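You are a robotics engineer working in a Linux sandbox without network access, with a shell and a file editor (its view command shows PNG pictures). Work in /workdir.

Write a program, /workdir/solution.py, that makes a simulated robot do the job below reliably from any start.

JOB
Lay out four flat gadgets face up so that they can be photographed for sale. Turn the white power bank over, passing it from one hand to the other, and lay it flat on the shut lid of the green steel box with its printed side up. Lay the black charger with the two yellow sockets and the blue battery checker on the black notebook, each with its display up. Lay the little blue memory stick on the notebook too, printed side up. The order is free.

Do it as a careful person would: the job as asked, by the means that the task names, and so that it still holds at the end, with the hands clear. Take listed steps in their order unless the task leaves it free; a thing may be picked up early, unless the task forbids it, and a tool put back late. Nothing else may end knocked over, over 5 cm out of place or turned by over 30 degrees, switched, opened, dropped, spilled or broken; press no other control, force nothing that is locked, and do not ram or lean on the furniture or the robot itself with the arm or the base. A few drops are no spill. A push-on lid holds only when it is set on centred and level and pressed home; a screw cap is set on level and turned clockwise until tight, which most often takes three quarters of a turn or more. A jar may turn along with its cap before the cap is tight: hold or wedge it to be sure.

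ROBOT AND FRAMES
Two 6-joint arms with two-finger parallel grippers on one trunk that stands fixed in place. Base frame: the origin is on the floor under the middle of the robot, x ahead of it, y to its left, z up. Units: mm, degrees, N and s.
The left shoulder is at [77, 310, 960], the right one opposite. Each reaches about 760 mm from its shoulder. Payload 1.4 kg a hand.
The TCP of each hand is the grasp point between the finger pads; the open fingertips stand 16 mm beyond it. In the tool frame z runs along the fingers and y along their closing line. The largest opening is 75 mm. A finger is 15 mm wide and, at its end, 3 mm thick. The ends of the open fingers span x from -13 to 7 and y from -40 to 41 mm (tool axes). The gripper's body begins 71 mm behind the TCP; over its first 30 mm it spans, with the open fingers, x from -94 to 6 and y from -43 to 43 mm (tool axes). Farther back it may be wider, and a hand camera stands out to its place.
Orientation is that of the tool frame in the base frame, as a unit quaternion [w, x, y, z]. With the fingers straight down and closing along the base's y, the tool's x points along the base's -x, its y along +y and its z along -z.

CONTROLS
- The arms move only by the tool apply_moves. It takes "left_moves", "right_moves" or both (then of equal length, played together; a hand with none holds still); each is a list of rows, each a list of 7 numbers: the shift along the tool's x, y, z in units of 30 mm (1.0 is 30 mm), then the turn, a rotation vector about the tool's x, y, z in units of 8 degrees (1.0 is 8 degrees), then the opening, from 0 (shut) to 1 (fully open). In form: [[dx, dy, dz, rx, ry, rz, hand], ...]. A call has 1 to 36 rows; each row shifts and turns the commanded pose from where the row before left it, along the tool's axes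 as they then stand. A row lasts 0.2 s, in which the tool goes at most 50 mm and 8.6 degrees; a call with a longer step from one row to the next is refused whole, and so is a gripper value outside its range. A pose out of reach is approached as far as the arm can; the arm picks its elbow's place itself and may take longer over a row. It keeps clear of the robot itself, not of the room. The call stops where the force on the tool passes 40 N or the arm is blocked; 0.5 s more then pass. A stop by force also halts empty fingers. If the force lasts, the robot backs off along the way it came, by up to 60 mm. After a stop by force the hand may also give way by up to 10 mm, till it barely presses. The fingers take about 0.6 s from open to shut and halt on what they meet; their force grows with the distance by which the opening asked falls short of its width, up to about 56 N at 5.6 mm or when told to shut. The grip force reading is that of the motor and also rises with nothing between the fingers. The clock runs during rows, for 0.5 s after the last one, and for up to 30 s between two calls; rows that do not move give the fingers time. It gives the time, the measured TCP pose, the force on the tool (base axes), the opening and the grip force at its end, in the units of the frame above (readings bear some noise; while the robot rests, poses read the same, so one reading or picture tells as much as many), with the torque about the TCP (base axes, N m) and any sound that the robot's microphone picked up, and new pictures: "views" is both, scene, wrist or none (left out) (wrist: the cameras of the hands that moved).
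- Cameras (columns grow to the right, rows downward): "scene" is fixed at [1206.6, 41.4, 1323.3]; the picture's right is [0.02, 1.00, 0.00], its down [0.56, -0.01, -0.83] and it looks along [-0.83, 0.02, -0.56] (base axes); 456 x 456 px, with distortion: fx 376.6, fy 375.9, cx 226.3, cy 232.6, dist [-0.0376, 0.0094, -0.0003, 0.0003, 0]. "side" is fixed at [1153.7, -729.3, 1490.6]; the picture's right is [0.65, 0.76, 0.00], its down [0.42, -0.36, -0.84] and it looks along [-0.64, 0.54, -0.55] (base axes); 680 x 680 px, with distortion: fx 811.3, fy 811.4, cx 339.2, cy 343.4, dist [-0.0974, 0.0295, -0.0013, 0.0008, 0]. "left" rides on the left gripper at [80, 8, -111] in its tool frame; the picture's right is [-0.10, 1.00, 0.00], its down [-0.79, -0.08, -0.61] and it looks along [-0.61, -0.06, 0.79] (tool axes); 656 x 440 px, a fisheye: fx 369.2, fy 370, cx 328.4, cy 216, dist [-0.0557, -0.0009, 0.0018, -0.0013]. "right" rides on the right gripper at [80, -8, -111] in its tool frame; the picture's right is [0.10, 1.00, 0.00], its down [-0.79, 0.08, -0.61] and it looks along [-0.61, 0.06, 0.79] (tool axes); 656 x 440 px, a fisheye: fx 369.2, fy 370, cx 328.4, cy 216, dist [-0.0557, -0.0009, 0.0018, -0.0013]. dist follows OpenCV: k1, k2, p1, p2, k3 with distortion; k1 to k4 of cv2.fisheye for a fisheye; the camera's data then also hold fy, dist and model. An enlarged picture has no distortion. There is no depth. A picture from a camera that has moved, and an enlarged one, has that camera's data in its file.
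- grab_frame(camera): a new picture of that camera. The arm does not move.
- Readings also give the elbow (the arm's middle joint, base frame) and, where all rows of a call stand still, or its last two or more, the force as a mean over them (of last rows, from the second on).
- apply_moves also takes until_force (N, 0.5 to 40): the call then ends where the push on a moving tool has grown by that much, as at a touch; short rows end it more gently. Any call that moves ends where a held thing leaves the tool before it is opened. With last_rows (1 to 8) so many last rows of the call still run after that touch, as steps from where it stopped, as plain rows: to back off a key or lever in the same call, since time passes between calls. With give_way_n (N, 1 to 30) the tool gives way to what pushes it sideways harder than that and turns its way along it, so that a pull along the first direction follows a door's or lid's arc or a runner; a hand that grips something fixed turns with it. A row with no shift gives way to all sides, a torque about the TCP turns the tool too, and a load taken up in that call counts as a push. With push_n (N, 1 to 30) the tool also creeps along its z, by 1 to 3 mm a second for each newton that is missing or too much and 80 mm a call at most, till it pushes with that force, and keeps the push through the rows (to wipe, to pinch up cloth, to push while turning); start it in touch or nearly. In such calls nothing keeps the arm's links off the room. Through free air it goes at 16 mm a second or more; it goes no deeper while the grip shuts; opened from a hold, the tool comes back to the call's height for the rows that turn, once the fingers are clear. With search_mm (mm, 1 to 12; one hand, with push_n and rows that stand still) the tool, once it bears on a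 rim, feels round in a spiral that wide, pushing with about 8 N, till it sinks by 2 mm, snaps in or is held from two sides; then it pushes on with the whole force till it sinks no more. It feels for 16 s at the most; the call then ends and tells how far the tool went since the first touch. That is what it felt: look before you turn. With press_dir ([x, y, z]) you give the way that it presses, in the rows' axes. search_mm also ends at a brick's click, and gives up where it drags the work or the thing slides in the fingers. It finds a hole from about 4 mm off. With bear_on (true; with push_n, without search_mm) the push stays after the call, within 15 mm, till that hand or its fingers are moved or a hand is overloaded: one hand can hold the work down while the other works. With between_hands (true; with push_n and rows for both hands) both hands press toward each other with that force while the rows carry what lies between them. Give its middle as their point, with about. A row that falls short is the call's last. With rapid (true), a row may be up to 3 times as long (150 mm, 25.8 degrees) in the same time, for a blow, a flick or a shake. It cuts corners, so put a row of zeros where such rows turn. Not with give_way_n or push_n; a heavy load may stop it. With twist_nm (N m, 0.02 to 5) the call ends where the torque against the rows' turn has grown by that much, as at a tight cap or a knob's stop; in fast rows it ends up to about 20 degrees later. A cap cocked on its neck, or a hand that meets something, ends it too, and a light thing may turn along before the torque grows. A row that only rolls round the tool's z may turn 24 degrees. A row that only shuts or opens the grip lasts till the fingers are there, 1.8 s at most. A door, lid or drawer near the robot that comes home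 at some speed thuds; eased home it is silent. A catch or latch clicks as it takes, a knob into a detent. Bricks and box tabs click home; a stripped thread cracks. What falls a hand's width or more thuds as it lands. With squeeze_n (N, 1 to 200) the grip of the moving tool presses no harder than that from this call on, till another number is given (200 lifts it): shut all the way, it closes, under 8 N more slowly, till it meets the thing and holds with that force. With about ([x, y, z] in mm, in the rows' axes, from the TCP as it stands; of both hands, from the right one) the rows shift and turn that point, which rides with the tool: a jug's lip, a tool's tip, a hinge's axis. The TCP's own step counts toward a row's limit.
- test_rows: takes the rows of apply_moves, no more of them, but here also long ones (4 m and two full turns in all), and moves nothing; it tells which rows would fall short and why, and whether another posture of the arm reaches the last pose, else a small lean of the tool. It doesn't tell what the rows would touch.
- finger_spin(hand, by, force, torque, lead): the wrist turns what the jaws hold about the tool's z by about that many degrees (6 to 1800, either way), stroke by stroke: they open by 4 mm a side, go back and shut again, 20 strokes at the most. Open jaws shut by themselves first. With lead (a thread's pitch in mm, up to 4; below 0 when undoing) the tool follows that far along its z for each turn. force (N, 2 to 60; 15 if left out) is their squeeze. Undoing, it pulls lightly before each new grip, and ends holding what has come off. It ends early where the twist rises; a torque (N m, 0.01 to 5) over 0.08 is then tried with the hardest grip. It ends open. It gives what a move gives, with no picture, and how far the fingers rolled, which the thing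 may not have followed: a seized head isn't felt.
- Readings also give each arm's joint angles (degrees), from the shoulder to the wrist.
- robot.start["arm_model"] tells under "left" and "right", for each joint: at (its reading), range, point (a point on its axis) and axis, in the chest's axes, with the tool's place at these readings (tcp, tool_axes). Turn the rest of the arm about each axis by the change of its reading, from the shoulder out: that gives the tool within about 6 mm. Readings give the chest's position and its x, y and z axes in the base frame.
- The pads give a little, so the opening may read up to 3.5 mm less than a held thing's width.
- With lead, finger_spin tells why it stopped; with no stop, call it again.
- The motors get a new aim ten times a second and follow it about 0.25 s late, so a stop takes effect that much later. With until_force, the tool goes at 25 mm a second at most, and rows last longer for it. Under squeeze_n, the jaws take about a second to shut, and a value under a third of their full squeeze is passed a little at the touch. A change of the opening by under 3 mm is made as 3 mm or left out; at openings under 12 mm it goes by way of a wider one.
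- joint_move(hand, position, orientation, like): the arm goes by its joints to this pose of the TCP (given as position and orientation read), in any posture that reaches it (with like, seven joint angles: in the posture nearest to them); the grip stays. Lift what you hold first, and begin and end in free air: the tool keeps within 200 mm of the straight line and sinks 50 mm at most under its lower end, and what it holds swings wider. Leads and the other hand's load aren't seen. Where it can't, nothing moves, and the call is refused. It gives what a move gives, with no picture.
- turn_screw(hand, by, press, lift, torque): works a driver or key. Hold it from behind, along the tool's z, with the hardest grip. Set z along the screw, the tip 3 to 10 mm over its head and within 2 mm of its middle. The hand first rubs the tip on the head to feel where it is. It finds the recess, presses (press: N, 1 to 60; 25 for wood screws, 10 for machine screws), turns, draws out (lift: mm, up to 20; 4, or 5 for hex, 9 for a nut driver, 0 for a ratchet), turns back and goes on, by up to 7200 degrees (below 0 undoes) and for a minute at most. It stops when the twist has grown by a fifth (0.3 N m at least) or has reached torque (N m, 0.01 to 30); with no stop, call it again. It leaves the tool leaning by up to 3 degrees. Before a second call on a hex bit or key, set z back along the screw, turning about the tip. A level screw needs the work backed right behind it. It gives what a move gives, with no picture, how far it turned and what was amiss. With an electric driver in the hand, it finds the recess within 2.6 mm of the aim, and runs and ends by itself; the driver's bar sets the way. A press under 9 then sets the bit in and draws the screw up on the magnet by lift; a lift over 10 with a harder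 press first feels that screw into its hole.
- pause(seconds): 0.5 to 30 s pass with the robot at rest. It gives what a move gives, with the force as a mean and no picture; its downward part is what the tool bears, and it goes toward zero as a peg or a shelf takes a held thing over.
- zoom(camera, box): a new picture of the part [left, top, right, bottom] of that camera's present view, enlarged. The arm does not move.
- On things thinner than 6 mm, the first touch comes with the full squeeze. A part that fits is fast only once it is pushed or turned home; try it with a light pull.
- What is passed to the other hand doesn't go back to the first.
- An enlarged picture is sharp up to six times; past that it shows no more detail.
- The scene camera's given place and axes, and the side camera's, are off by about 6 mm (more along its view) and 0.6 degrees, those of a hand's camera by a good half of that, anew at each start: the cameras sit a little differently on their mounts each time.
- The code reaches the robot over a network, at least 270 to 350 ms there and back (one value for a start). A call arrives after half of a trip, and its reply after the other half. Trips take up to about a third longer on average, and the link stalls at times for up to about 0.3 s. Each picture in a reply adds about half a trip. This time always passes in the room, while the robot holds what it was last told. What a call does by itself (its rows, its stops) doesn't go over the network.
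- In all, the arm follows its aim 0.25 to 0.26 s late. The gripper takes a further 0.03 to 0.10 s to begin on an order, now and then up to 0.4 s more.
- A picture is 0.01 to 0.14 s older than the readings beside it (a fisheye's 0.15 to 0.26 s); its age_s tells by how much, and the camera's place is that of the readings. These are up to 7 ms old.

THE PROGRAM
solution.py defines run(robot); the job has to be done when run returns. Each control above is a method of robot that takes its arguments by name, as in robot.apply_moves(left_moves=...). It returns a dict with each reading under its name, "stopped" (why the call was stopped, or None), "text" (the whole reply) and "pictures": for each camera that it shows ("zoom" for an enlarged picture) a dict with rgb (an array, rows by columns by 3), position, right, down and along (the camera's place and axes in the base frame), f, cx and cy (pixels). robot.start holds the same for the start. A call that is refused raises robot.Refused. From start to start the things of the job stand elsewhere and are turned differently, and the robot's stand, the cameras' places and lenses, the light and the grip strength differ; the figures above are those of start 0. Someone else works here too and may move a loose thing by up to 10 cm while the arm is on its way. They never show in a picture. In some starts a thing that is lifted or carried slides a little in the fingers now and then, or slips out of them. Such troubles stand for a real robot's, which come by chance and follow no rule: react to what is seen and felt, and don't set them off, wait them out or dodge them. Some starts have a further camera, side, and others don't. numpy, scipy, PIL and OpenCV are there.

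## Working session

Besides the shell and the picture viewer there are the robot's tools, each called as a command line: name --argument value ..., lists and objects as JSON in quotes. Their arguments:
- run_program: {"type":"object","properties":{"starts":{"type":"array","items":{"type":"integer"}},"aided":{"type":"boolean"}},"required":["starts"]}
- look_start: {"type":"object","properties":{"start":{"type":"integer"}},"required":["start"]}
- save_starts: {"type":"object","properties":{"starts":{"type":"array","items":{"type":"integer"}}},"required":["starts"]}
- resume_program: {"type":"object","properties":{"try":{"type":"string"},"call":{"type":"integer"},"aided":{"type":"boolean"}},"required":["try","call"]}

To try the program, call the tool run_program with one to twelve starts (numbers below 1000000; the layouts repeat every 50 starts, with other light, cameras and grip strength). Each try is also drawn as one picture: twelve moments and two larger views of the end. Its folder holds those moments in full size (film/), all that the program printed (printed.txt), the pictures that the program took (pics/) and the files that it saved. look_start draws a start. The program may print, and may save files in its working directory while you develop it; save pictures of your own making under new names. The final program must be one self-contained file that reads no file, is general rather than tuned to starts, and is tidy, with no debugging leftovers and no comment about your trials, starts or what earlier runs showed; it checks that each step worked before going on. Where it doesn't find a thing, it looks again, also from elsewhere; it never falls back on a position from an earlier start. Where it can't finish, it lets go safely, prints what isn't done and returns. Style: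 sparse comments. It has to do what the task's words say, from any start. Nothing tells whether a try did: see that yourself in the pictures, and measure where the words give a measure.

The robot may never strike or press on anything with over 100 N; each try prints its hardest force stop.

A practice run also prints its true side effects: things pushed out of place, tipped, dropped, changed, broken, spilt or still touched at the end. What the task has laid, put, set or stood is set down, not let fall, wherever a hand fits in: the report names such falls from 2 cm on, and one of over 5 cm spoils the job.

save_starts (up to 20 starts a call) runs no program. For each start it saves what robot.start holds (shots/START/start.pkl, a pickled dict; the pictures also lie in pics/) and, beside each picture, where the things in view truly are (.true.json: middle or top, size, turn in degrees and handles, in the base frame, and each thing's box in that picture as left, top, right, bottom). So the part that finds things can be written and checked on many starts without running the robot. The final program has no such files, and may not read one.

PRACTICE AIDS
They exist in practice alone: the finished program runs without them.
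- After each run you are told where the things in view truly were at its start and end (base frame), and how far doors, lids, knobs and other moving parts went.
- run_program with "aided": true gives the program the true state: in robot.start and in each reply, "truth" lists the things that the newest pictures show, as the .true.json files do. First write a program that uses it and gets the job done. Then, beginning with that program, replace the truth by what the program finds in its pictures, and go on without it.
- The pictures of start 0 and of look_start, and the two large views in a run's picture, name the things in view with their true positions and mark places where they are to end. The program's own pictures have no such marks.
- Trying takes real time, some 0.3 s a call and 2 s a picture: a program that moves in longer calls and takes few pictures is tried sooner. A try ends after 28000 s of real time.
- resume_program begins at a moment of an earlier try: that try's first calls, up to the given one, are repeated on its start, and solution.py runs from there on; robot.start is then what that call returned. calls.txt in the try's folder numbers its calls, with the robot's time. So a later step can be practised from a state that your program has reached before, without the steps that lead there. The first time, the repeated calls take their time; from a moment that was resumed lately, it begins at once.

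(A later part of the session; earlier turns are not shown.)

```bash
cd /workdir; cat src/d_world.py
```

```text
# ---------------------------------------------------------------- the room and plans in it

SHELF = [(np.eye(4), np.array([-20, -450, 798]), np.array([166, 450, 864])),
         (np.eye(4), np.array([-70, -75, 0]), np.array([75, 75, 800]))]
BOX_FITTINGS = [(np.array([-86, -94, 28]), np.array([-38, -70, 38])), (np.array([-13, -103, 0]), np.array([13, -55, 53]))]
FINGER_BALLS = np.array([[-4, 1.5, 14, 2], [5, 1.5, 13, 2], [4, 3, 0, 3], [-10, 3, 2, 3], [-22, 2, -2, 3],
                         [3, 5, -15, 5], [-30, 3, -15, 4], [-15, 6, -20, 7], [2, 7, -31, 7], [-42, 3, -31, 4],
                         [-20, 9, -40, 10], [2, 13, -52, 11], [-30, 14, -58, 13], [-62, 9, -58, 10], [-85, 5, -66, 8]])
BODY_BALLS = np.r_[grid((-83, -44, -5), (-32, 0, 32), (-84,), (13,)),
                   [[80, 0, -111, 28], [45, 0, -118, 16], [15, 0, -120, 16], [-44, 0, -125, 38], [-44, 0, -166, 48]]]
TILTS = (-20, -10, 0, 10, 20, 27, 34, 40, 45)
# For each thing: opening to come down with, height of the fingertips over its underside, offsets along it.
GRIPS = {CHARGER: (75, 7, (-33, -15, 0, 15, 33)), CHECKER: (66, 2.5, (-26, -13, 0, 13, 26)),
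         STICK: (34, 1, (-14, 0, 14)), BANK: (75, 1.5, (-21, 0, 21))}
RELAY_COST, NO_ROOM = 4.0, 100.0


def hand_balls(width):
    return np.concatenate([(FINGER_BALLS + [0, width / 2, 0, 0]) * [1, side, 1, 1] for side in (-1, 1)] + [BODY_BALLS])


def hand_hulls(tool, width):
    """Corner points of the gripper's body, and of each finger."""
    body = (BODY_BALLS[:, None, :3] + BODY_BALLS[:, 3:, None] * grid(*[(-0.8, 0.8)] * 3)).reshape(-1, 3)
    return [place(tool, points) for points in (body, *(finger_points(FINGER_HULL, width, side) for side in (-1, 1)))]


def body_balls(kind, T=np.eye(4)):
    low, high = bounds_of(kind)
    points = grid(np.linspace(low[0], high[0], 7), np.linspace(low[1], high[1], 4), (low[2],))
    return np.c_[place(T, points), np.zeros(len(points))]


def tip_drop(tilt):
    t = np.radians(tilt)
    return 16 * np.cos(t) + 5 * np.abs(np.sin(t))


def grasp_on(kind, along, tilt, azimuth=0):
    """The tool in a thing's axes: across its width, with the pads so far along it."""
    height, tips = kind.size[2], GRIPS[kind][1]
    ahead = along - 3 - np.sin(np.radians(tilt)) * (15 - (height - tips) / 2)
    return flat(0, 0, 0, azimuth) @ tool_frame(stack(ahead, 0, tips + tip_drop(tilt) - height / 2), 0, tilt)


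def grasps_of(kind):
    along, tilt, azimuth = grid(GRIPS[kind][2], TILTS, (0, 180)).T
    return grasp_on(kind, along, tilt, azimuth), (np.abs(tilt) / 32) ** 3 + (along / 22) ** 2


def release_width(kind):
    return min(75, np.ptp(bounds_of(kind), axis=0)[1] + 8)


def over(tool):
    """Where the hand's camera has a good view of what lies under the tool."""
    return shifted(tool, (38 + 50 * (1 + tool[..., 2, 2:3])) * UP - 22 * tool[..., :3, 2])


def shortfall(value, wanted, scale, least):
    """A cost that sets in below the wanted value and grows without bound toward the least."""
    left = np.clip((value - least) / (wanted - least), 1e-3, 1)
    return np.where(value < least, np.inf, (np.maximum(wanted - value, 0) / scale) ** 2 / np.sqrt(left))


def reach_cost(arm, tools):
    return shortfall(np.minimum(arm.room(tools), arm.room(shifted(tools, 30 * UP))), 9, 4.5, 1)


class World:
    """Where the things lie, and what else stands on the table."""

    def __init__(self):
        self.poses, self.clutter, self.edge = {}, [], WORK_LOW[0]
        self.shunned = []   # poses of a hand at which a step has failed

    def top_of(self, kind):
        return self.poses[kind][2, 3] + kind.size[2] / 2

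    def solids(self, skip=()):
        for kind, T in self.poses.items():
            if kind not in skip:
                yield (T, *bounds_of(kind))
                if kind is BOX:
                    yield from ((T, *fitting) for fitting in BOX_FITTINGS)

    def silhouettes(self, margin, skip=()):
        return [place(T, grid(*zip(low - margin, high + margin))) for T, low, high in self.solids(skip)]

    def inset(self, kind, T, support):
        """How far inside the support's edges a thing lies; below 0 it overhangs."""
        points = np.abs(corners_of(kind, inv(self.poses[support]) @ T)[..., :2])
        return (np.array(support.size[:2]) / 2 - points).min((-1, -2))

    def lies_on(self, kind, support, inset=0.0):
        if kind not in self.poses or support not in self.poses:
            return False
        T = self.poses[kind]
        return abs(T[2, 3] - kind.size[2] / 2 - self.top_of(support)) < 5 and self.inset(kind, T, support) >= inset

    def under(self, kind, T):
        """The notebook or the box, if a thing at T has its middle over it."""
        return [s for s in SUPPORTS if s in self.poses and kind not in SUPPORTS
                and np.all(np.abs((inv(self.poses[s]) @ T)[..., :2, 3]) < np.array(s.size[:2]) / 2)]

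    def map_clutter(self, view):
        """Whatever hides the mat and is no known thing may stand up to 45 mm high."""
        mat = view.tones["mat"] > 0.4
        rows = (mat * view.seen).sum(1) / (view.seen.sum(1) + 100)
        self.edge = view.low[0] + np.argmax(np.cumsum(0.5 * np.percentile(rows, 70) - rows)[:350]) + 4
        known, seen = view.shadow(self.silhouettes(7)), cv2.erode(view.seen, disc(16))
        X, Y = np.meshgrid(*(np.arange(a, b, 3.0) for a, b in zip(WORK_LOW, WORK_HIGH)), indexing="ij")
        pixels = view.pixels(stack(X, Y, TABLE))
        blocked = (X > self.edge + 8) & (sample(known, pixels) == 0) & (sample(seen, pixels) > 0.5)
        self.clutter = []
        for height in (2, 20, 42):
            blocked &= sample(mat.astype(np.uint8), view.pixels(stack(X, Y, TABLE + 0.9 * height))) == 0
            solid = cv2.morphologyEx(blocked.astype(np.uint8), cv2.MORPH_OPEN, disc(2))
            gaps = cv2.distanceTransform(1 - solid, cv2.DIST_L2, 5) - cv2.distanceTransform(solid, cv2.DIST_L2, 5)
            self.clutter.append((TABLE + height + 3, 500 - 3 * np.minimum(gaps, 100)))

    def clearances(self, frames, balls, skip=()):
        """Least gaps from balls that ride on the frames to known solids and to clutter."""
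        points, radii = place(frames, balls[:, :3]).astype(np.float32), balls[:, 3]
        known = np.where(radii > 12, points[..., 2] - TABLE, 500)
        for T, low, high in [*self.solids(skip), *SHELF]:
            beyond = np.abs((points - T[:3, 3]) @ T[:3, :3] - (low + high) / 2) - (high - low) / 2
            known = np.minimum(known, np.linalg.norm(np.maximum(beyond, 0), axis=-1) + np.minimum(beyond.max(-1), 0))
        loose = np.full(known.shape, 500.0)
        for top, nearness in self.clutter:
            aside, above = 500 - sample(nearness, ((points[..., :2] - WORK_LOW) / 3)[..., ::-1]), points[..., 2] - top
            loose = np.minimum(loose, np.hypot(np.maximum(aside, 0), np.maximum(above, 0))
                               + np.minimum(np.maximum(aside, above), 0))
        return (known - radii).min(-1), (loose - radii).min(-1)

    def crowding(self, frames, balls, skip=()):
        known, loose = self.clearances(frames, balls, skip)
        return shortfall(known, 12, 5.5, 1.5) + shortfall(loose, 8, 8, -14)

    def shun_cost(self, tools):
        return sum(4 * np.exp(-(distance(tools, T) / 30) ** 2 - ((tools - T)[..., :3, :3] ** 2).sum((-1, -2)) / 0.15)
                   for T in self.shunned)

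    def visit_cost(self, arm, tools, width, skip):
        """Cost of bringing the open hand down to each of the poses."""
        cost = reach_cost(arm, tools) + np.where(arm.room(over(tools)) < 0, np.inf, 0) + self.shun_cost(tools)
        good = np.isfinite(cost)
        if good.any():
            balls = hand_balls(width)
            cost[good] += np.maximum(self.crowding(tools[good], balls, skip), self.crowding(over(tools[good]), balls, skip))
        return cost

    def pick_cost(self, arm, kind, T, grasps, ignore=()):
        return self.visit_cost(arm, T @ grasps, GRIPS[kind][0], (kind, *self.under(kind, T), *ignore))

    def spot_cost(self, kind, poses):
        """Cost of a thing lying at each of the poses on the table."""
        inside = corners_of(kind, poses)[..., 0].min(-1) - self.edge
        balls = body_balls(kind) + [0, 0, 1, 0]
        known, loose = self.clearances(poses, balls, (kind,))
        return shortfall(inside, 15, 10, 0) + shortfall(np.minimum(known, loose), 22, 10, 9)


@dataclass
class Carry:
    cost: float
    kind: Kind
    arm: "Arm"
    grasp: np.ndarray
    target: np.ndarray
    support: Kind = None


def slots_of(world, kind):
    """Poses square to the notebook, in its axes, and the cost of their nearness to its edges."""
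    x, y, yaw = grid(spread(96, 6), spread(66, 6), (0, 90, 180, 270)).T
    local = flat(x, y, (NOTEBOOK.size[2] + kind.size[2]) / 2, yaw)
    cost = shortfall(world.inset(kind, world.poses[NOTEBOOK] @ local, NOTEBOOK), 17, 8, -1)
    return local[np.isfinite(cost)], cost[np.isfinite(cost)]


def spacing_cost(earlier, first, later, second):
    """Cost of each pair of slots, by the room that the later thing and the fingers beside it are left."""
    a, b = corners_of(earlier, first)[:, None, :, :2], corners_of(later, second)[None, :, :, :2]
    gaps = np.maximum(a.min(2) - b.max(2), b.min(2) - a.max(2))
    sideways = np.abs(second[:, :2, 1]) > 0.5
    finger = 10 + (earlier.size[2] - GRIPS[later][1]) / 4.5
    return shortfall((gaps - np.where(sideways, finger, 7)).max(-1), 10, 7, -5).astype(np.float32)


def plan_gadget(world, arms, remaining):
    """The next carry toward the best layout of the remaining gadgets, or None."""
    notebook, options = world.poses[NOTEBOOK], {}
    laid = [k for k in GADGETS if k in world.poses and k not in remaining]
    for kind in remaining:
        slots, cost = slots_of(world, kind)
        for other in laid:
            cost = cost + spacing_cost(other, (inv(notebook) @ world.poses[other])[None], kind, slots)[0]
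        slots, cost = slots[np.isfinite(cost)], cost[np.isfinite(cost)]
        if len(slots) == 0:
            continue
        grasps, own = grasps_of(kind)
        placing = np.array([reach_cost(arm, (notebook @ slots)[:, None] @ grasps) + own + cost[:, None] for arm in arms])
        hoped = np.array([world.pick_cost(arm, kind, world.poses[kind], grasps, remaining) for arm in arms])
        total = (placing + np.minimum(hoped, RELAY_COST + 1)[:, None]).min((0, 2))
        keep = np.argsort(total)[:600]
        options[kind] = slots[keep], placing[:, keep], total[keep].astype(np.float32)
    plans = []
    for kind, (slots, placing, _) in options.items():
        others = sorted((k for k in options if k is not kind), key=lambda k: k.size[2])
        after = [options[k][2] + spacing_cost(kind, slots, k, options[k][0]) for k in others]
        if len(others) == 2:
            pairs = spacing_cost(others[0], options[others[0]][0], others[1], options[others[1]][0])
            rest = np.array([(pairs[np.isfinite(a)] + b + a[np.isfinite(a), None]).min(initial=NO_ROOM) for a, b in zip(*after)])
        else:
            rest = after[0].min(1, initial=NO_ROOM) if others else np.zeros(len(slots))
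        plans += carries_to(world, arms, kind, notebook @ slots, placing + rest[:, None])
    return min(plans, key=lambda plan: plan.cost, default=None)


def carries_to(world, arms, kind, targets, placing):
    """Carries to targets on the notebook, straight or by way of the table; placing is by arm, target and grasp."""
    grasps, _ = grasps_of(kind)
    picking = np.array([world.pick_cost(arm, kind, world.poses[kind], grasps) for arm in arms])
    plans, skip = [], (kind, NOTEBOOK)
    for straight in (True, False):
        total = placing + (picking[:, None] if straight else RELAY_COST)
        order = np.argsort(total, axis=None)[:600]
        hands, slots, grips = np.unravel_index(order, total.shape)
        tools, gaps = targets[slots] @ grasps[grips], world.clearances(targets[slots], body_balls(kind), skip)[0]
        cost = total.ravel()[order] + shortfall(gaps, 4, 4, 1) + world.shun_cost(tools) \
            + world.crowding(tools, hand_balls(release_width(kind)), skip)
        i = cost.argmin()
        if np.isfinite(cost[i]) and not (plans and plans[0].cost < cost[i] + 0.5):
            plan = Carry(cost[i], kind, arms[hands[i]], grasps[grips[i]], targets[slots[i]], NOTEBOOK)
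            plans.append(plan if straight else plan_relay(world, arms, plan, picking))
    return [plan for plan in plans if plan]


def free_spots(world, arm, kind, grasp, *near):
    """The best spots on the table for a thing that the arm holds or is to take by the grasp, and their costs."""
    x, y, azimuth = grid(np.arange(270, 560, 15), np.arange(-420, 160, 15), spread(80, 20)).T
    spots = flat(x, y, TABLE + kind.size[2] / 2, azimuth - yaw_of(grasp) + 180)
    spots = spots[np.isfinite(reach_cost(arm, spots @ grasp))]
    cost = world.spot_cost(kind, spots) + sum(distance(spots, T) for T in near) / 400
    spots, cost = spots[np.isfinite(cost)], cost[np.isfinite(cost)]
    cost += 2 * world.visit_cost(arm, spots @ grasp, GRIPS[kind][0], (kind,))
    keep = np.argsort(cost)[:min(60, np.isfinite(cost).sum())]
    return spots[keep], cost[keep]


def plan_relay(world, arms, final, picking):
    """A carry to a free spot on the table from where the final carry can start."""
    kind = final.kind
    if not np.isfinite(picking).any():
        return None
    spots, cost = free_spots(world, final.arm, kind, final.grasp, world.poses[kind], final.target)
    grasps, own = grasps_of(kind)
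    total = np.array([world.visit_cost(arm, spots[:, None] @ grasps, GRIPS[kind][0], (kind,)) + own + pick + cost[:, None]
                      for arm, pick in zip(arms, picking)])
    if not np.isfinite(total).any():
        return None
    hand, spot, grip = np.unravel_index(total.argmin(), total.shape)
    return Carry(final.cost + total.min(), kind, arms[hand], grasps[grip], spots[spot])


def plan_slide(world, arms, kind, pick_cost):
    """Arm, pose of two fingertips on a thing's top, and the shift to where pick_cost is low; or None."""
    T, balls = world.poses[kind], body_balls(kind) + [0, 0, 1, 0]
    shifts = grid(spread(150, 10), spread(150, 10), (0,))
    shifts = shifts[np.linalg.norm(shifts, axis=1) > 15]
    cost = world.spot_cost(kind, shifted(T, shifts)) + np.linalg.norm(shifts, axis=1) / 50
    shifts, cost = shifts[np.isfinite(cost)], cost[np.isfinite(cost)]
    if len(shifts) == 0:
        return None
    parts = np.linspace(0, 1, 9)[:, None, None]
    gaps = np.minimum(*world.clearances(shifted(T, parts * shifts), balls, (kind,)))
    cost += pick_cost(shifted(T, shifts)) + shortfall((gaps[1:] - np.minimum(gaps[0], 8) + 1).min(0), 2, 2, -3)
    keep = np.argsort(cost)[:12]
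    azimuth, tilt = grid(spread(105, 15), (-10, 0, 10, 20, 27, 34, 40)).T
    ahead = 15 * np.sin(np.radians(tilt))[:, None] * about(2, azimuth)[:, :, 0]
    presses = tool_frame(T[:3, 3] - ahead + UP * (kind.size[2] / 2 + tip_drop(tilt))[:, None], azimuth, tilt)
    tools = shifted(presses, parts[::4, ..., None] * shifts[keep, None])
    total = np.array([world.visit_cost(arm, tools, press_width(kind), (kind,)).max(0) for arm in arms])
    total += cost[keep, None] + (np.abs(tilt) / 32) ** 3
    if not np.isfinite(total).any():
        return None
    hand, shift, press = np.unravel_index(total.argmin(), total.shape)
    return arms[hand], presses[press], shifts[keep[shift]]


def press_width(kind):
    return 0.5 * kind.size[1]


TURNED = frame(about(0, 180))


def plan_pass(world, kind, giver, giving, taker, taking):
    """Pose of a thing on its long edge, low over the table, where both hands can hold it."""
    x, y, z, yaw, pitch, roll = grid(np.arange(320, 521, 40), np.arange(-100, 61, 40), np.arange(830, 1001, 20),
                                     spread(15, 15), spread(30, 15), (80, 90, 100)).T
    poses = frame(about(2, yaw) @ about(1, pitch) @ about(0, roll), stack(x, y, z))
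    cost = (z - TABLE) / 40 + np.abs(x - world.edge - 110) / 60 + (yaw / 30) ** 2 + (pitch / 30) ** 2 + ((roll - 90) / 20) ** 2
    for (arm, grasp), back in itertools.product(((giver, giving), (taker, taking)), (0, 80)):
        cost += shortfall(arm.room(poses @ grasp @ frame(p=-back * UP)), 14, 5, 4)
    keep = np.argsort(cost)[:1500]
    poses, cost = poses[keep], cost[keep]
    for grasp, back in itertools.product((giving, taking), (0, 80)):
        tools = poses @ grasp @ frame(p=-back * UP)
        cost += shortfall(np.minimum(*world.clearances(tools, hand_balls(75), (kind,))), 35, 10, 15)
    return poses[cost.argmin()] if np.isfinite(cost.min()) else None


def plan_look(world, arms, spot):
    """An arm, and a pose from which its camera has a spot on the table in view."""
    back, tilt = grid((50, 100, 150, 200), (-15, 0, 15, 30)).T
    options = []
    for arm in arms:
        azimuth = np.degrees(np.arctan2(*(spot - arm_root(arm.hand)[:2])[::-1]))
        tools = tool_frame(np.r_[spot, TABLE + 150] - back[:, None] * about(2, azimuth)[:, 0], azimuth, tilt)
        cost = reach_cost(arm, tools) + world.crowding(tools, hand_balls(75)) + ((back - 50 - 3 * tilt) / 50) ** 2
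        cost += back / 100 + np.linalg.norm(spot - arm_root(arm.hand)[:2]) / 500
        options.append((cost.min(), arm, tools[cost.argmin()]))
    cost, arm, tool = min(options, key=lambda option: option[0])
    return (arm, tool) if np.isfinite(cost) else None
```

```bash
cd /workdir; cat src/e_arm.py
```

```text
# ---------------------------------------------------------------- arms

FRICTION = np.array([0.16, 0.05, 0.29, 0.24, 0.26, 0.2])       # degrees, with the arm drawn in
FRICTION_GROWTH = np.array([0, 1.25, 0.1, 0, 0, 0])            # degrees more for each metre of lever
STIFFNESS = np.array([1.4, 1.4, 1.4, 0.2, 0.22, 0.22])         # N m a degree
ERROR_SPREAD = np.array([1.5] * 6 + [0.4] * 3 + [10, 10, 2])
OPEN = 75.0


class Setback(Exception):
    """A step that didn't work; the job looks again and goes on from what it sees."""


@dataclass
class Load:
    kind: Kind
    grasp: np.ndarray   # the tool in the thing's axes


class Link:
    """The robot, with its latest readings."""

    def __init__(self, robot):
        self.robot, self.reply = robot, robot.start

    def play(self, **moves):
        try:
            self.reply = self.robot.apply_moves(**moves)
        except self.robot.Refused as refusal:
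            return str(refusal)
        return self.reply["stopped"]

    def grab(self, camera):
        return self.robot.grab_frame(camera=camera)["pictures"][camera]

    def zoom(self, boxes):
        return stitch([self.robot.zoom(camera="scene", box=box)["pictures"]["zoom"] for box in boxes])


class Arm:
    """Moves a hand to true poses: it learns the joints' errors from its camera and allows for friction and sag."""

    def __init__(self, link, hand):
        self.link, self.hand = link, hand
        self.command, self.grip, self.stopped = read_pose(link.reply, hand), 1.0, False
        self.drag, self.bias = np.zeros(6), np.zeros(6)
        self.errors, self.looks, self.anchor, self.residue = np.zeros(12), [], np.eye(4), np.zeros(6)
        self.shots, self.mount = [], camera_mount(hand)
        self.load, self.weight = None, 0.0
        self.rest = tool_frame([225, 300 * SIDE[hand], 975], 0, 8)

    @property
    def width(self):
        return self.link.reply[self.hand + "_grip_width"]

    @property
    def joints(self):
        return joints_of(self.hand, read_pose(self.link.reply, self.hand))

    @property
    def pose(self):
        return self.true_pose(self.joints)

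    @property
    def registered(self):
        return any(weights[0] > 0 for _, _, weights in self.looks)

    def modelled(self, q, errors):
        return shifted(tool_of(self.hand, q + errors[:6]) @ frame(turn(errors[6:9])), errors[9:])

    def modelled_joints(self, T):
        return joints_of(self.hand, shifted(T, -self.errors[9:]) @ frame(turn(-self.errors[6:9]))) - self.errors[:6]

    def room(self, T):
        return joint_room(self.modelled_joints(T))

    def local(self, T):
        """What the last look added to the model, fading with the distance from it."""
        return self.residue * np.exp(-(distance(T, self.anchor) / 120) ** 2)[..., None]

    def true_pose(self, q):
        T = self.modelled(q, self.errors)
        return twisted(T, self.local(T))

    def joints_for(self, T):
        return self.modelled_joints(twisted(T, -self.local(T)))

    def learn(self, q, tool, registered):
        """Takes in a seen pose of the tool; its x and y count only where a known thing gave them."""
        self.looks.append((q, tool, np.array([registered / 1.5] * 2 + [1] + [6] * 3)))
        joints, tools, weights = map(np.array, zip(*self.looks))

        def misfit(errors):
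            return np.r_[(twist(self.modelled(joints, errors), tools) * weights).ravel(), errors / ERROR_SPREAD]

        self.errors = least_squares(misfit, self.errors, loss="soft_l1", f_scale=2, max_nfev=20).x
        self.anchor = self.modelled(q, self.errors)
        self.residue = twist(self.anchor, tool) * (weights[-1] > 0)

    def snapshot(self):
        """A picture with the hand masked out, the joints that it was taken at, and its camera's likely pose."""
        picture = self.link.grab(self.hand)
        if self.load is None and self.width > OPEN - 2 and len(self.shots) < 5:
            self.shots.append((picture, self.width))
            mount, self.mount = self.mount, fit_mount(self.hand, self.shots)
            self.looks = [(q, tool @ mount @ inv(self.mount), weights) for q, tool, weights in self.looks]
        q = joints_of(self.hand, camera_of(picture) @ inv(camera_mount(self.hand)))
        held = self.load and corners_of(self.load.kind, inv(self.load.grasp), 3)
        return mask_hand(picture, self.mount, self.width, held), q, self.true_pose(q) @ self.mount

    def look(self):
        """A picture, its joints, its camera's pose, and whether the mat gave that pose its turn and height."""
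        picture, q, camera = self.snapshot()
        level = level_camera(picture, camera)
        if level is None or self.looks and np.abs(twist(camera, level) / [1, 1, 12, 3, 3, 3]).max() > 1:
            return picture, q, camera, False
        return picture, q, level, True

    def calibrate(self):
        picture, q, camera, levelled = self.look()
        if levelled:
            self.learn(q, camera @ inv(self.mount), False)
        return picture, camera

    def aim_for(self, q):
        """The joints' aims that bring them to q, against their friction and the weight of the load."""
        aim = q + self.drag * (FRICTION + FRICTION_GROWTH * np.abs(levers(q)))
        if self.weight:
            heights = (tool_of(self.hand, q + np.eye(7, 6)) @ inv(self.load.grasp))[:, 2, 3]
            aim += self.weight * np.degrees(heights[:6] - heights[6]) / 1000 / STIFFNESS
        return aim

    def send(self, rows):
        for i in range(0, len(rows), 36):
            stopped = self.link.play(**{self.hand + "_moves": rows[i:i + 36]})
            if stopped:
                self.command, self.bias, self.stopped = read_pose(self.link.reply, self.hand), np.zeros(6), True
                raise Setback(f"the {self.hand} arm was stopped: {stopped}")

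    def follow(self, path, speed):
        """Plays a densely sampled path of poses, easing in and out, at up to speed mm a row."""
        steps = np.linalg.norm(twist(path[:-1], path[1:]).reshape(-1, 2, 3), axis=2)
        length = np.r_[0, np.cumsum((steps / [speed, min(6.5, speed / 3)]).max(1) + 1e-6)]
        pace = np.minimum(1, np.arange(1, np.ceil(length[-1]) + 3) / 3)
        marks = np.r_[0, np.cumsum(np.minimum(pace, pace[::-1]))]
        q = stack(*(np.interp(marks / marks[-1] * length[-1], length, joint) for joint in self.joints_for(path).T))
        aims, offset = [], joints_of(self.hand, self.command) - self.aim_for(q[0])
        for before, now, share in zip(q, q[1:], np.linspace(1, 0, len(q))[1:]):
            self.drag = np.clip(self.drag + (now - before) / 0.15, -1, 1)
            aims.append(self.aim_for(now) + share * offset)
        poses = np.concatenate([self.command[None], tool_of(self.hand, np.array(aims))])
        self.command = poses[-1]
        self.send(rows_between(poses, self.grip))

    def line(self, T, speed=12, start=None):
        start = self.pose if start is None else twisted(start, self.bias)
        self.follow(between(start, twisted(T, self.bias), np.linspace(0, 1, 12)), speed)

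    def error(self, T):
        """What is missing to T, in its axes."""
        return (twist(self.pose, T).reshape(2, 3) @ T[:3, :3]).ravel()

    def trim(self, T, tolerance, tries=4):
        """Small steps in free air until the tool is at T."""
        limit = np.array([4, 4, 4, 1, 1, 1])
        for _ in range(tries):
            if np.all(np.abs(self.error(T)) < tolerance):
                break
            self.bias = np.clip(self.bias + np.clip(0.6 * twist(self.pose, T), -limit, limit), -3 * limit, 3 * limit)
            self.line(T)

    def go(self, T, tolerance, speed=12, tries=4):
        self.line(T, speed)
        self.trim(T, tolerance, tries)

    def set_width(self, width):
        self.grip = float(np.clip(width / OPEN, 0, 1))
        self.send([[0, 0, 0, 0, 0, 0, self.grip]] * 3)

    def take(self, kind, grasp):
        self.load, self.weight = Load(kind, grasp), kind.weight

    def release(self, width):
        self.load, self.weight = None, 0.0
        self.set_width(width)

    def holds(self, kind):
        return kind.size[1] - 5 < self.width < np.ptp(bounds_of(kind), axis=0)[1] + 3.5

    def check_load(self):
        if not self.holds(self.load.kind):
            raise Setback(f"the {self.load.kind.name} slipped out")

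    def travel(self, world, T, width=None):
        """Goes to T over whatever lies between, no higher than needed."""
        balls, skip = hand_balls(OPEN), ()
        if self.load:
            balls, skip = np.r_[balls, body_balls(self.load.kind, inv(self.load.grasp))], (self.load.kind,)
        start, s, best = self.pose, np.linspace(0, 1, 30)[:, None], None
        for height, straight in itertools.product(np.arange(740, 1041, 12), (True, False)):
            a, b = (shifted(P, UP * max(0, height - P[2, 3])) for P in (start, T))
            across = self.true_pose(self.joints_for(a) * (1 - s) + self.joints_for(b) * s)
            if straight:
                across[:, :3, 3] = a[:3, 3] * (1 - s) + b[:3, 3] * s
            path = np.concatenate([between(start, a, s[::6, 0]), across, between(b, T, s[::6, 0]), T[None]])
            q = self.joints_for(path)
            room = joint_room(q)
            if room.min() < min(1, room[0], room[-1]) - 1 or np.abs(np.diff(q, axis=0)).max() > 25:
                continue
            gaps = np.minimum(*world.clearances(across, balls, skip))
            spare = (gaps - np.minimum(18, np.minimum(gaps[0] + 150 * s[:, 0], gaps[-1] + 150 * s[::-1, 0]))).min()
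            spare = min(spare, gaps.min() - 8)
            if best is None or spare > best[0] + 1:
                best = spare, path
            if spare > -0.5:
                break
        if best is None or best[0] < -12:
            raise Setback(f"the {self.hand} hand has no clear way")
        self.bias, self.grip = np.zeros(6), self.grip if width is None else width / OPEN
        self.follow(best[1], 22 if self.load else 36)
        if self.stopped:
            self.command, self.stopped = tool_of(self.hand, self.aim_for(self.joints)), False

    def descend(self, T):
        """Lowers the open hand to T; tells whether it got there."""
        self.line(T, 5)
        short = self.pose[2, 3] - T[2, 3]
        if short > 1.2:
            self.line(shifted(T, -min(short, 6) * UP), 4, T)
        return self.pose[2, 3] - T[2, 3] < 4

    def touch_down(self, T, lag):
        """Lowers the tool to T and on until it is held up by so many millimetres; gives the aim that it is left at."""
        aim, start, self.weight = shifted(T, -lag * UP), None, 0.0
        for _ in range(5):
            self.line(aim, 4, start)
            held = self.pose[2, 3] - aim[2, 3]
            if held > 0.7 * lag:
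                return aim
            start, aim = aim, shifted(aim, -np.clip(lag - held, 3, 8) * UP)
        raise Setback("nothing was felt under the hand")
```

```bash
cd /workdir; cat src/f_job.py
```

```text
# ---------------------------------------------------------------- the job

GOALS = {CHARGER: NOTEBOOK, CHECKER: NOTEBOOK, STICK: NOTEBOOK, BANK: BOX}
KINDS = (BOX, NOTEBOOK, BANK, CHECKER, CHARGER, STICK)
SEARCH_SPOTS = grid((440, 300, 580), (-150, -350, 50, 250))
MOST_SETBACKS, MOST_STEPS = 6, 30


class Job:
    def __init__(self, robot):
        self.link, self.world = Link(robot), World()
        self.left, self.right = self.arms = [Arm(self.link, hand) for hand in SIDE]
        self.scene, self.scene_camera = robot.start["pictures"]["scene"], None
        self.boxes = zoom_boxes(self.scene)
        self.face_up = {kind: kind is not BANK for kind in GOALS}
        self.fallen, self.passed = set(), False
        self.subject, self.aim, self.setbacks = None, None, Counter()

    # ---- looking

    def park(self):
        for arm in sorted(self.arms, key=lambda arm: arm.pose[2, 3]):
            if distance(arm.pose, arm.rest) > 30:
                arm.travel(self.world, arm.rest, None if arm.load else OPEN)
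            if len(arm.shots) < 3 and not arm.load:
                arm.calibrate()

    def scene_view(self):
        picture = self.link.zoom(self.boxes)
        if self.scene_camera is None:
            self.scene_camera = level_camera(picture, camera_of(self.scene))
        return View(picture, self.scene_pose(), WORK_LOW - [60, 0], WORK_HIGH, 1.0)

    def scene_pose(self):
        return camera_of(self.scene) if self.scene_camera is None else self.scene_camera

    def scene_detail(self, T, radius, cell):
        """The scene camera's enlarged view of what lies round a pose."""
        spot, limit = place(inv(self.scene_pose()), T[None, :3, 3]), np.array(self.scene["rgb"].shape[1::-1])
        size = int(min(2 * radius * self.scene["f"] / spot[0, 2], *limit))
        corner = np.clip(project(self.scene, spot)[0][0] - size / 2, 0, limit - size).astype(int)
        picture = self.link.zoom([[*corner.tolist(), *(corner + size).tolist()]])
        return View(picture, self.scene_pose(), T[:2, 3] - 1.4 * radius, T[:2, 3] + 1.4 * radius, cell, T[2, 3])

    def unhidden(self, view, kind, under=(), hidden=()):
        """The part of a view where no other thing can stand in front of this one."""
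        return view.seen * (1 - view.shadow([*hidden, *self.world.silhouettes(1.5, (kind, NOTEBOOK, *under))]))

    def confirm(self, view, kind):
        """A thing's pose if it is still about where it was, else None."""
        T = self.world.poses[kind]
        T, fit = settle(view, self.unhidden(view, kind, self.world.under(kind, T)), kind, T, 9, 9)
        return T if fit > LEAST_FIT[kind] + (-0.1 if kind in SUPPORTS else 0.1) and kind not in self.fallen else None

    def find(self, view, kind, hint):
        """Looks for a thing all over the view, on whatever it may lie."""
        world, found = self.world, []
        for under in [[]] + [[s] for s in SUPPORTS if s in world.poses and kind not in SUPPORTS]:
            seen = self.unhidden(view, kind, under)
            for T, fit in candidates(view, seen, kind, world.top_of(*under) if under else TABLE):
                if kind is STICK and not under:
                    rim, out = outline(kind, T, view.eye, 4)
                    fit *= min(1.0, 0.45 + float(mean_at(view, seen, view.tones["mat"], rim + 9 * out, 0.6)))
                if hint is not None:
                    fit += 0.14 if distance(T, hint) < 15 else 0.07 * (distance(T, hint) < 130)
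                if world.under(kind, T) == under and fit > LEAST_FIT[kind]:
                    found.append((fit + 0.1 * len(under), T))
        if found:
            T = max(found, key=lambda item: item[0])[1]
            world.poses[kind] = T @ flat(0, 0, 0, 180) if kind is BOX and T[0, 0] < 0 else T

    def survey(self):
        """Finds everything anew, with the hands out of the way; what the scene camera misses, they look for."""
        self.park()
        view, world = self.scene_view(), self.world
        hints, confirmed = world.poses, {kind: self.confirm(view, kind) for kind in world.poses}
        world.poses = {kind: T for kind, T in confirmed.items() if T is not None}
        for kind in KINDS:
            if kind not in world.poses:
                self.find(view, kind, hints.get(kind))
        world.map_clutter(view)
        missing = [kind for kind in KINDS if kind not in world.poses and self.setbacks[kind] < MOST_SETBACKS]
        if missing:
            self.search(missing, hints)
            world.map_clutter(view)
        for kind in PRINTS:
            if kind in world.poses:
                strength = print_strength(self.scene_detail(world.poses[kind], 95, 0.4), kind, world.poses[kind])
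                doubt = 1 if kind in self.fallen else 0.4 if self.face_up[kind] else 2
                self.face_up[kind] = strength > doubt * LEAST_PRINT[kind]

    def search(self, missing, hints):
        world = self.world
        for spot in [*(hints[kind][:2, 3] for kind in missing if kind in hints), *SEARCH_SPOTS]:
            plan = plan_look(world, self.arms, spot)
            if plan and not set(missing) <= set(world.poses):
                arm, tool = plan
                other = self.right if arm is self.left else self.left
                if distance(other.pose, other.rest) > 30:
                    self.park()
                arm.travel(world, tool, OPEN)
                view = View(*arm.calibrate(), spot - 180, spot + 180, 1.0)
                for kind in missing:
                    if kind not in world.poses:
                        self.find(view, kind, hints.get(kind))
        self.park()
        self.setbacks.update(2 * [kind for kind in missing if kind not in world.poses])

    def sight(self, arm, kind, close):
        """Measures a thing with a hand's camera; gives how far it lies from where it was thought."""
        world, expected = self.world, self.world.poses[kind]
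        picture, q, camera, levelled = arm.look()
        view = View(picture, camera, expected[:2, 3] - 170, expected[:2, 3] + 170, 0.5)
        T, fit = settle(view, self.unhidden(view, kind, SUPPORTS), kind, expected, 12 if close else 30, 7)
        near = distance(T, expected) < (15 if arm.registered else 30)
        if fit < LEAST_FIT[kind] * (0.58 if near else 0.9):
            raise Setback(f"the {kind.name} isn't where it was")
        local = inv(expected) @ T
        swing = (yaw_of(local) + 90) % 180 - 90
        # From close by, the hand's shadow blurs the near end of a plain thing.
        T = expected @ flat(0 if close and kind in PRINTS else local[0, 3], local[1, 3], 0, swing)
        if levelled:
            unmoved = near and abs(swing) < 3.5
            arm.learn(q, shifted(camera, twist(T, expected)[:3] * unmoved) @ inv(arm.mount), unmoved)
            T = arm.true_pose(q) @ arm.mount @ inv(camera) @ T
        world.poses[kind] = flat(*T[:2, 3], expected[2, 3], yaw_of(T))
        return distance(T, expected)

    def sight_load(self, arm, support):
        """Measures the load, and what it is to lie on, from the scene camera; gives the motion that this has made."""
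        world, (kind, grasp) = self.world, (arm.load.kind, arm.load.grasp)
        _, q, camera, levelled = arm.look()
        tool, motion = camera @ inv(arm.mount), np.eye(4)
        hand, expected = hand_hulls(tool, arm.width), tool @ inv(grasp)
        view = self.scene_detail(world.poses[support] if support else expected, 190, 0.8)
        T, fit = settle(view, self.unhidden(view, kind, SUPPORTS, hand[:1]), kind, expected, 20, 6)
        shift = twist(expected, T)[:3] * [1, 1, 0]
        seen = fit > 0.6 * LEAST_FIT[kind]
        arm.learn(q, shifted(tool, shift * seen), seen)
        if support:
            old, hidden = world.poses[support], [*hand, corners_of(kind, T, 5)]
            T, fit = settle(view, self.unhidden(view, support, (kind,), hidden), support, old, 8, 4)
            if fit < 0.55 or distance(T, old) > 6:
                view = self.scene_view()
                T, fit = settle(view, self.unhidden(view, support, (kind,), hidden), support, old, 110, 30)
            T = T if (inv(old) @ T)[0, 0] > 0 else T @ flat(0, 0, 0, 180)
            if fit > 0.6 and distance(T, old) > 10:
                motion = T @ inv(old)
                for other in [k for k in world.poses if world.lies_on(k, support, -20)] + [support]:
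                    world.poses[other] = motion @ world.poses[other]
        return motion

    def sight_held(self, arm, kind, T, doubt):
        """The pose of a thing in the other hand, near T, from this hand's camera, and how sure that is."""
        picture, _, camera = arm.snapshot()
        face, local = T @ TURNED, np.eye(4)
        view = View(picture, inv(face) @ camera, (-125, -75), (125, 75), 0.5, kind.size[2] / 2)
        if doubt > 4:
            x, y, z, yaw = grid(spread(33, 3), spread(16, 2), spread(10, 5), spread(4, 4)).T
            local, _ = best_of(flat(x, y, z, yaw), lambda P: rim_match(view, kind, P) - distance(P, local) / 1000)
        local, support = snap(view, view.seen, kind, local, "any", [doubt] * 3 + [doubt / 2] * 3, (4, 3, 2, 1.5))
        return face @ local @ TURNED, support

    # ---- handling

    def approach(self, arm, kind, grasp, width, tolerance):
        """Brings the fingertips to just above a thing, by sight; gives the pose that they are to go down to."""
        world, tolerance = self.world, np.array(tolerance)
        self.aim = world.poses[kind] @ grasp
        arm.travel(world, over(self.aim), width)
        if self.sight(arm, kind, False) > 15 and not np.isfinite(
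                world.visit_cost(arm, (world.poses[kind] @ grasp)[None], width, (kind, *world.under(kind, self.aim)))[0]):
            raise Setback(f"the {kind.name} was moved")
        rise = (max(0, kind.size[2] / 2 - grasp[2, 3] + 16) + 7) * UP
        for _ in range(4):
            arm.go(shifted(world.poses[kind] @ grasp, rise), tolerance)
            self.sight(arm, kind, True)
            miss = np.abs(arm.error(shifted(world.poses[kind] @ grasp, rise)) / tolerance).max()
            if miss < 1.3:
                break
        if miss > 3:
            raise Setback(f"the {arm.hand} hand doesn't settle over the {kind.name}")
        return world.poses[kind] @ grasp

    def pick(self, arm, kind, grasp):
        width = GRIPS[kind][0]
        tolerance = (3, min(2.5, (width - kind.size[1]) / 7), 3, 1.2, 1.2, 1.2)
        for _ in range(2):
            target = self.approach(arm, kind, grasp, width, tolerance)
            if arm.descend(target):
                break
            arm.line(shifted(target, 35 * UP))
        else:
            raise Setback(f"the fingers don't get round the {kind.name}")
        arm.set_width(0)
        if not arm.holds(kind):
            arm.set_width(width)
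            raise Setback(f"the grip on the {kind.name} missed")
        arm.take(kind, frame(grasp[:3, :3], (inv(self.world.poses[kind]) @ arm.pose)[:3, 3] * [1, 0, 1]))
        arm.line(shifted(arm.pose, 22 * UP), 6)
        arm.check_load()

    def lay(self, arm, target, support, insist=False):
        """Carries the load to the target pose, sets it down and draws the open hand away."""
        world, (kind, grasp) = self.world, (arm.load.kind, arm.load.grasp)
        tallest = max([k.size[2] for k in GOALS if k is not kind and support and world.lies_on(k, support, -20)] + [18])
        hover, self.aim = (tallest + 10) * UP, target @ grasp
        for _ in range(3):
            arm.travel(world, shifted(target @ grasp, hover))
            arm.check_load()
            motion = self.sight_load(arm, support)
            target = motion @ target
            if np.allclose(motion, np.eye(4)):
                break
            if not np.isfinite(reach_cost(arm, target @ grasp)):
                raise Setback(f"the {support.name} was moved")
        arm.trim(shifted(target @ grasp, hover), (6, 4, 6, 2, 2, 2), 1)
        arm.go(shifted(target @ grasp, 10 * UP), (3, 2, 3, 1.2, 1.2, 1.2), 8, 3)
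        arm.check_load()
        aim = arm.touch_down(target @ grasp, 5)
        if arm.pose[2, 3] - (target @ grasp)[2, 3] > 8 and not insist:
            arm.weight = kind.weight
            arm.line(shifted(target @ grasp, hover))
            raise Setback(f"the {kind.name} doesn't come down flat")
        world.poses[kind] = target
        self.fallen.discard(kind)
        arm.release(release_width(kind))
        arm.line(shifted(aim, 45 * UP), 9, aim)

    def set_aside(self, arm):
        kind, grasp = arm.load.kind, arm.load.grasp
        spots, _ = free_spots(self.world, arm, kind, grasp, arm.pose, tool_frame([430, -60, TABLE], 0, 0))
        if len(spots) == 0:
            raise Setback(f"there is no room for the {kind.name}")
        self.lay(arm, spots[0], None, True)

    def slide(self, kind, arm, press, shift):
        """Draws a thing along the table with two fingertips on its top."""
        world = self.world
        target = self.approach(arm, kind, inv(world.poses[kind]) @ press, press_width(kind), (3, 3, 3, 1.5, 1.5, 1.5))
        aim = arm.touch_down(target, 24 if kind is BANK else 16)
        start, step = arm.pose, shift
        for _ in range(4):
            arm.line(shifted(aim, step), 6, aim)
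            aim, step = shifted(aim, step), (start[:3, 3] + shift - arm.pose[:3, 3]) * [1, 1, 0]
            if np.linalg.norm(step) < 6 or np.linalg.norm(aim[:2, 3] - arm.pose[:2, 3]) > 45:
                break
        moved = twist(start, arm.pose)[:3] * [1, 1, 0]
        world.poses[kind] = shifted(world.poses[kind], moved)
        rest = frame(target[:3, :3], arm.pose[:3, 3])
        arm.line(rest, 6, aim)
        arm.line(shifted(rest, 35 * UP), 9, rest)
        if np.linalg.norm(moved) < 8:
            raise Setback(f"the {kind.name} doesn't slide")

    def pass_over(self, kind):
        """The right hand holds the thing out on edge, and the left takes it from its other face."""
        right, left, world = self.right, self.left, self.world
        giving = flat(0, 0, 0, 0 if right.load.grasp[0, 0] < 0 else 180) @ right.load.grasp
        taking = TURNED @ grasp_on(kind, 0.14 * kind.size[0], 25)
        meeting = plan_pass(world, kind, right, giving, left, taking)
        if meeting is None:
            raise Setback(f"there is no room to pass the {kind.name}")
        right.travel(world, meeting @ giving)
        right.trim(meeting @ giving, (5, 5, 5, 2, 2, 2), 2)
        right.check_load()
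        T = right.pose @ inv(giving)
        left.travel(world, T @ taking @ frame(p=(25, 0, -95)), OPEN)
        T, _ = self.sight_held(left, kind, T, 6)
        near, tolerance = shifted(taking, -(kind.size[2] + 8) * UP), np.array([3, 1, 2.5, 1.2, 1.2, 1.2])
        left.go(T @ shifted(near, -22 * UP), 2 * tolerance, tries=1)
        T, _ = self.sight_held(left, kind, T, 3)
        for _ in range(4):
            left.go(T @ near, tolerance, 8)
            T, support = self.sight_held(left, kind, T, 2)
            if np.all(np.abs(left.error(T @ near)) < 1.3 * tolerance):
                break
        right.check_load()
        if support < 0.3:
            raise Setback(f"the left hand doesn't see the {kind.name}")
        left.line(T @ taking, 5)
        left.set_width(0)
        if not left.holds(kind):
            raise Setback(f"the left hand's grip on the {kind.name} missed")
        left.take(kind, TURNED @ frame(taking[:3, :3], (inv(T) @ left.pose)[:3, 3] * [1, 0, 1]))
        left.line(left.pose)
        right.release(OPEN)
        self.face_up[kind], self.passed = not self.face_up[kind], True
        right.line(shifted(right.pose, T[:3, 2] * 35 - right.pose[:3, 2] * 40), 9)
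        left.check_load()
        right.travel(world, right.rest)

    def recover(self):
        """Frees the hands: an empty one draws back, a full one sets its load down on the table."""
        for arm in sorted(self.arms, key=lambda arm: arm.load is not None):
            for attempt in range(3):
                try:
                    if arm.load and not arm.holds(arm.load.kind):
                        self.fallen.add(arm.load.kind)
                        arm.release(OPEN)
                    if arm.load and attempt < 2:
                        self.set_aside(arm)
                    elif arm.load:
                        self.fallen.add(arm.load.kind)
                        arm.touch_down(shifted(arm.pose, (TABLE + 25 - arm.pose[2, 3]) * UP), 8)
                        arm.release(OPEN)
                    if distance(arm.pose, arm.rest) > 30:
                        arm.set_width(min(OPEN, arm.width + 12))
                        arm.line(shifted(arm.pose, 15 * UP - 30 * arm.pose[:3, 2]))
                        arm.travel(self.world, arm.rest, OPEN)
                    break
                except Setback as setback:
                    print("Setback:", setback)

    # ---- steps

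    def gadget_step(self, remaining):
        world, arms = self.world, self.arms
        plan = plan_gadget(world, arms, remaining)
        for kind in GADGETS:
            if (plan is None or plan.cost >= NO_ROOM) and kind in world.poses and kind not in remaining:
                other = plan_gadget(world, arms, [*remaining, kind])
                plan = other if other and other.cost < NO_ROOM else plan
        if plan:
            self.subject = plan.kind
            self.pick(plan.arm, plan.kind, plan.grasp)
            return self.lay(plan.arm, plan.target, plan.support)
        self.subject = kind = min(remaining, key=self.setbacks.__getitem__)
        grasps, own = grasps_of(kind)

        def pick_cost(poses):
            return np.min([world.pick_cost(arm, kind, poses[:, None], grasps) + own for arm in arms], (0, 2))

        slide = pick_cost(world.poses[kind][None])[0] > 10 and plan_slide(world, arms, kind, pick_cost)
        if not slide:
            raise Setback(f"there is no way to take the {kind.name} to the notebook")
        self.slide(kind, *slide)

    def bank_step(self):
        world, self.subject = self.world, BANK
        turned = self.passed and self.face_up[BANK]
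        arm = self.left if turned else self.right
        along, tilt, azimuth = grid((-21, 0, 21) if turned else (-21,), (10, 20, 27, 34), (0, 180)).T
        grasps, own = grasp_on(BANK, along, tilt, azimuth), ((tilt - 22) / 15) ** 2
        cost = world.pick_cost(arm, BANK, world.poses[BANK], grasps) + own
        if cost.min() > 3 and not world.under(BANK, world.poses[BANK]):
            slide = plan_slide(world, self.arms if turned else [arm], BANK,
                               lambda poses: 3 * (world.pick_cost(arm, BANK, poses[:, None], grasps) + own).min(1))
            if slide:
                return self.slide(BANK, *slide)
        if not np.isfinite(cost.min()):
            raise Setback(f"the {arm.hand} hand can't get at the power bank")
        self.pick(arm, BANK, grasps[cost.argmin()])
        if not turned:
            self.pass_over(BANK)
        if not self.face_up[BANK]:
            return self.set_aside(self.left)
        yaw = 0 if self.left.load.grasp[0, 0] < 0 else 180
        self.lay(self.left, world.poses[BOX] @ flat(0, 5, (BOX.size[2] + BANK.size[2]) / 2 + 1, yaw), BOX)

    def flaw(self, kind):
        """What is still amiss with a thing, or None."""
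        for needed in (kind, GOALS[kind]):
            if needed not in self.world.poses:
                return f"the {needed.name} wasn't found"
        if not self.world.lies_on(kind, GOALS[kind], -4):
            return f"the {kind.name} doesn't lie on the {GOALS[kind].name}"
        if not self.face_up[kind]:
            return f"the {kind.name} lies face down"
        if kind is BANK and not self.passed:
            return "the power bank wasn't passed from hand to hand"
        return f"the {kind.name} fell and wasn't set down again" if kind in self.fallen else None

    def step(self):
        """Looks, and does the next thing; tells whether there is anything left to try."""
        self.subject = self.aim = None
        self.survey()
        todo = [kind for kind in GOALS if self.flaw(kind) and self.setbacks[kind] < MOST_SETBACKS]
        ready = [kind for kind in todo if kind in self.world.poses and GOALS[kind] in self.world.poses]
        if any(kind in GADGETS for kind in ready):
            self.gadget_step([kind for kind in ready if kind in GADGETS])
        elif ready:
            self.bank_step()
        return any(self.setbacks[GOALS[kind]] < MOST_SETBACKS for kind in todo)

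    def run(self):
        for _ in range(MOST_STEPS):
            try:
                if not self.step():
                    break
            except Setback as setback:
                print("Setback:", setback)
                self.setbacks[self.subject] += 1
                self.world.shunned += [] if self.aim is None else [self.aim]
                self.recover()
        self.recover()
        flaws = dict.fromkeys(filter(None, map(self.flaw, GOALS)))
        print("Not done: " + "; ".join(flaws) if flaws else "Done: all four things lie in their places.")


def run(robot):
    Job(robot).run()
```

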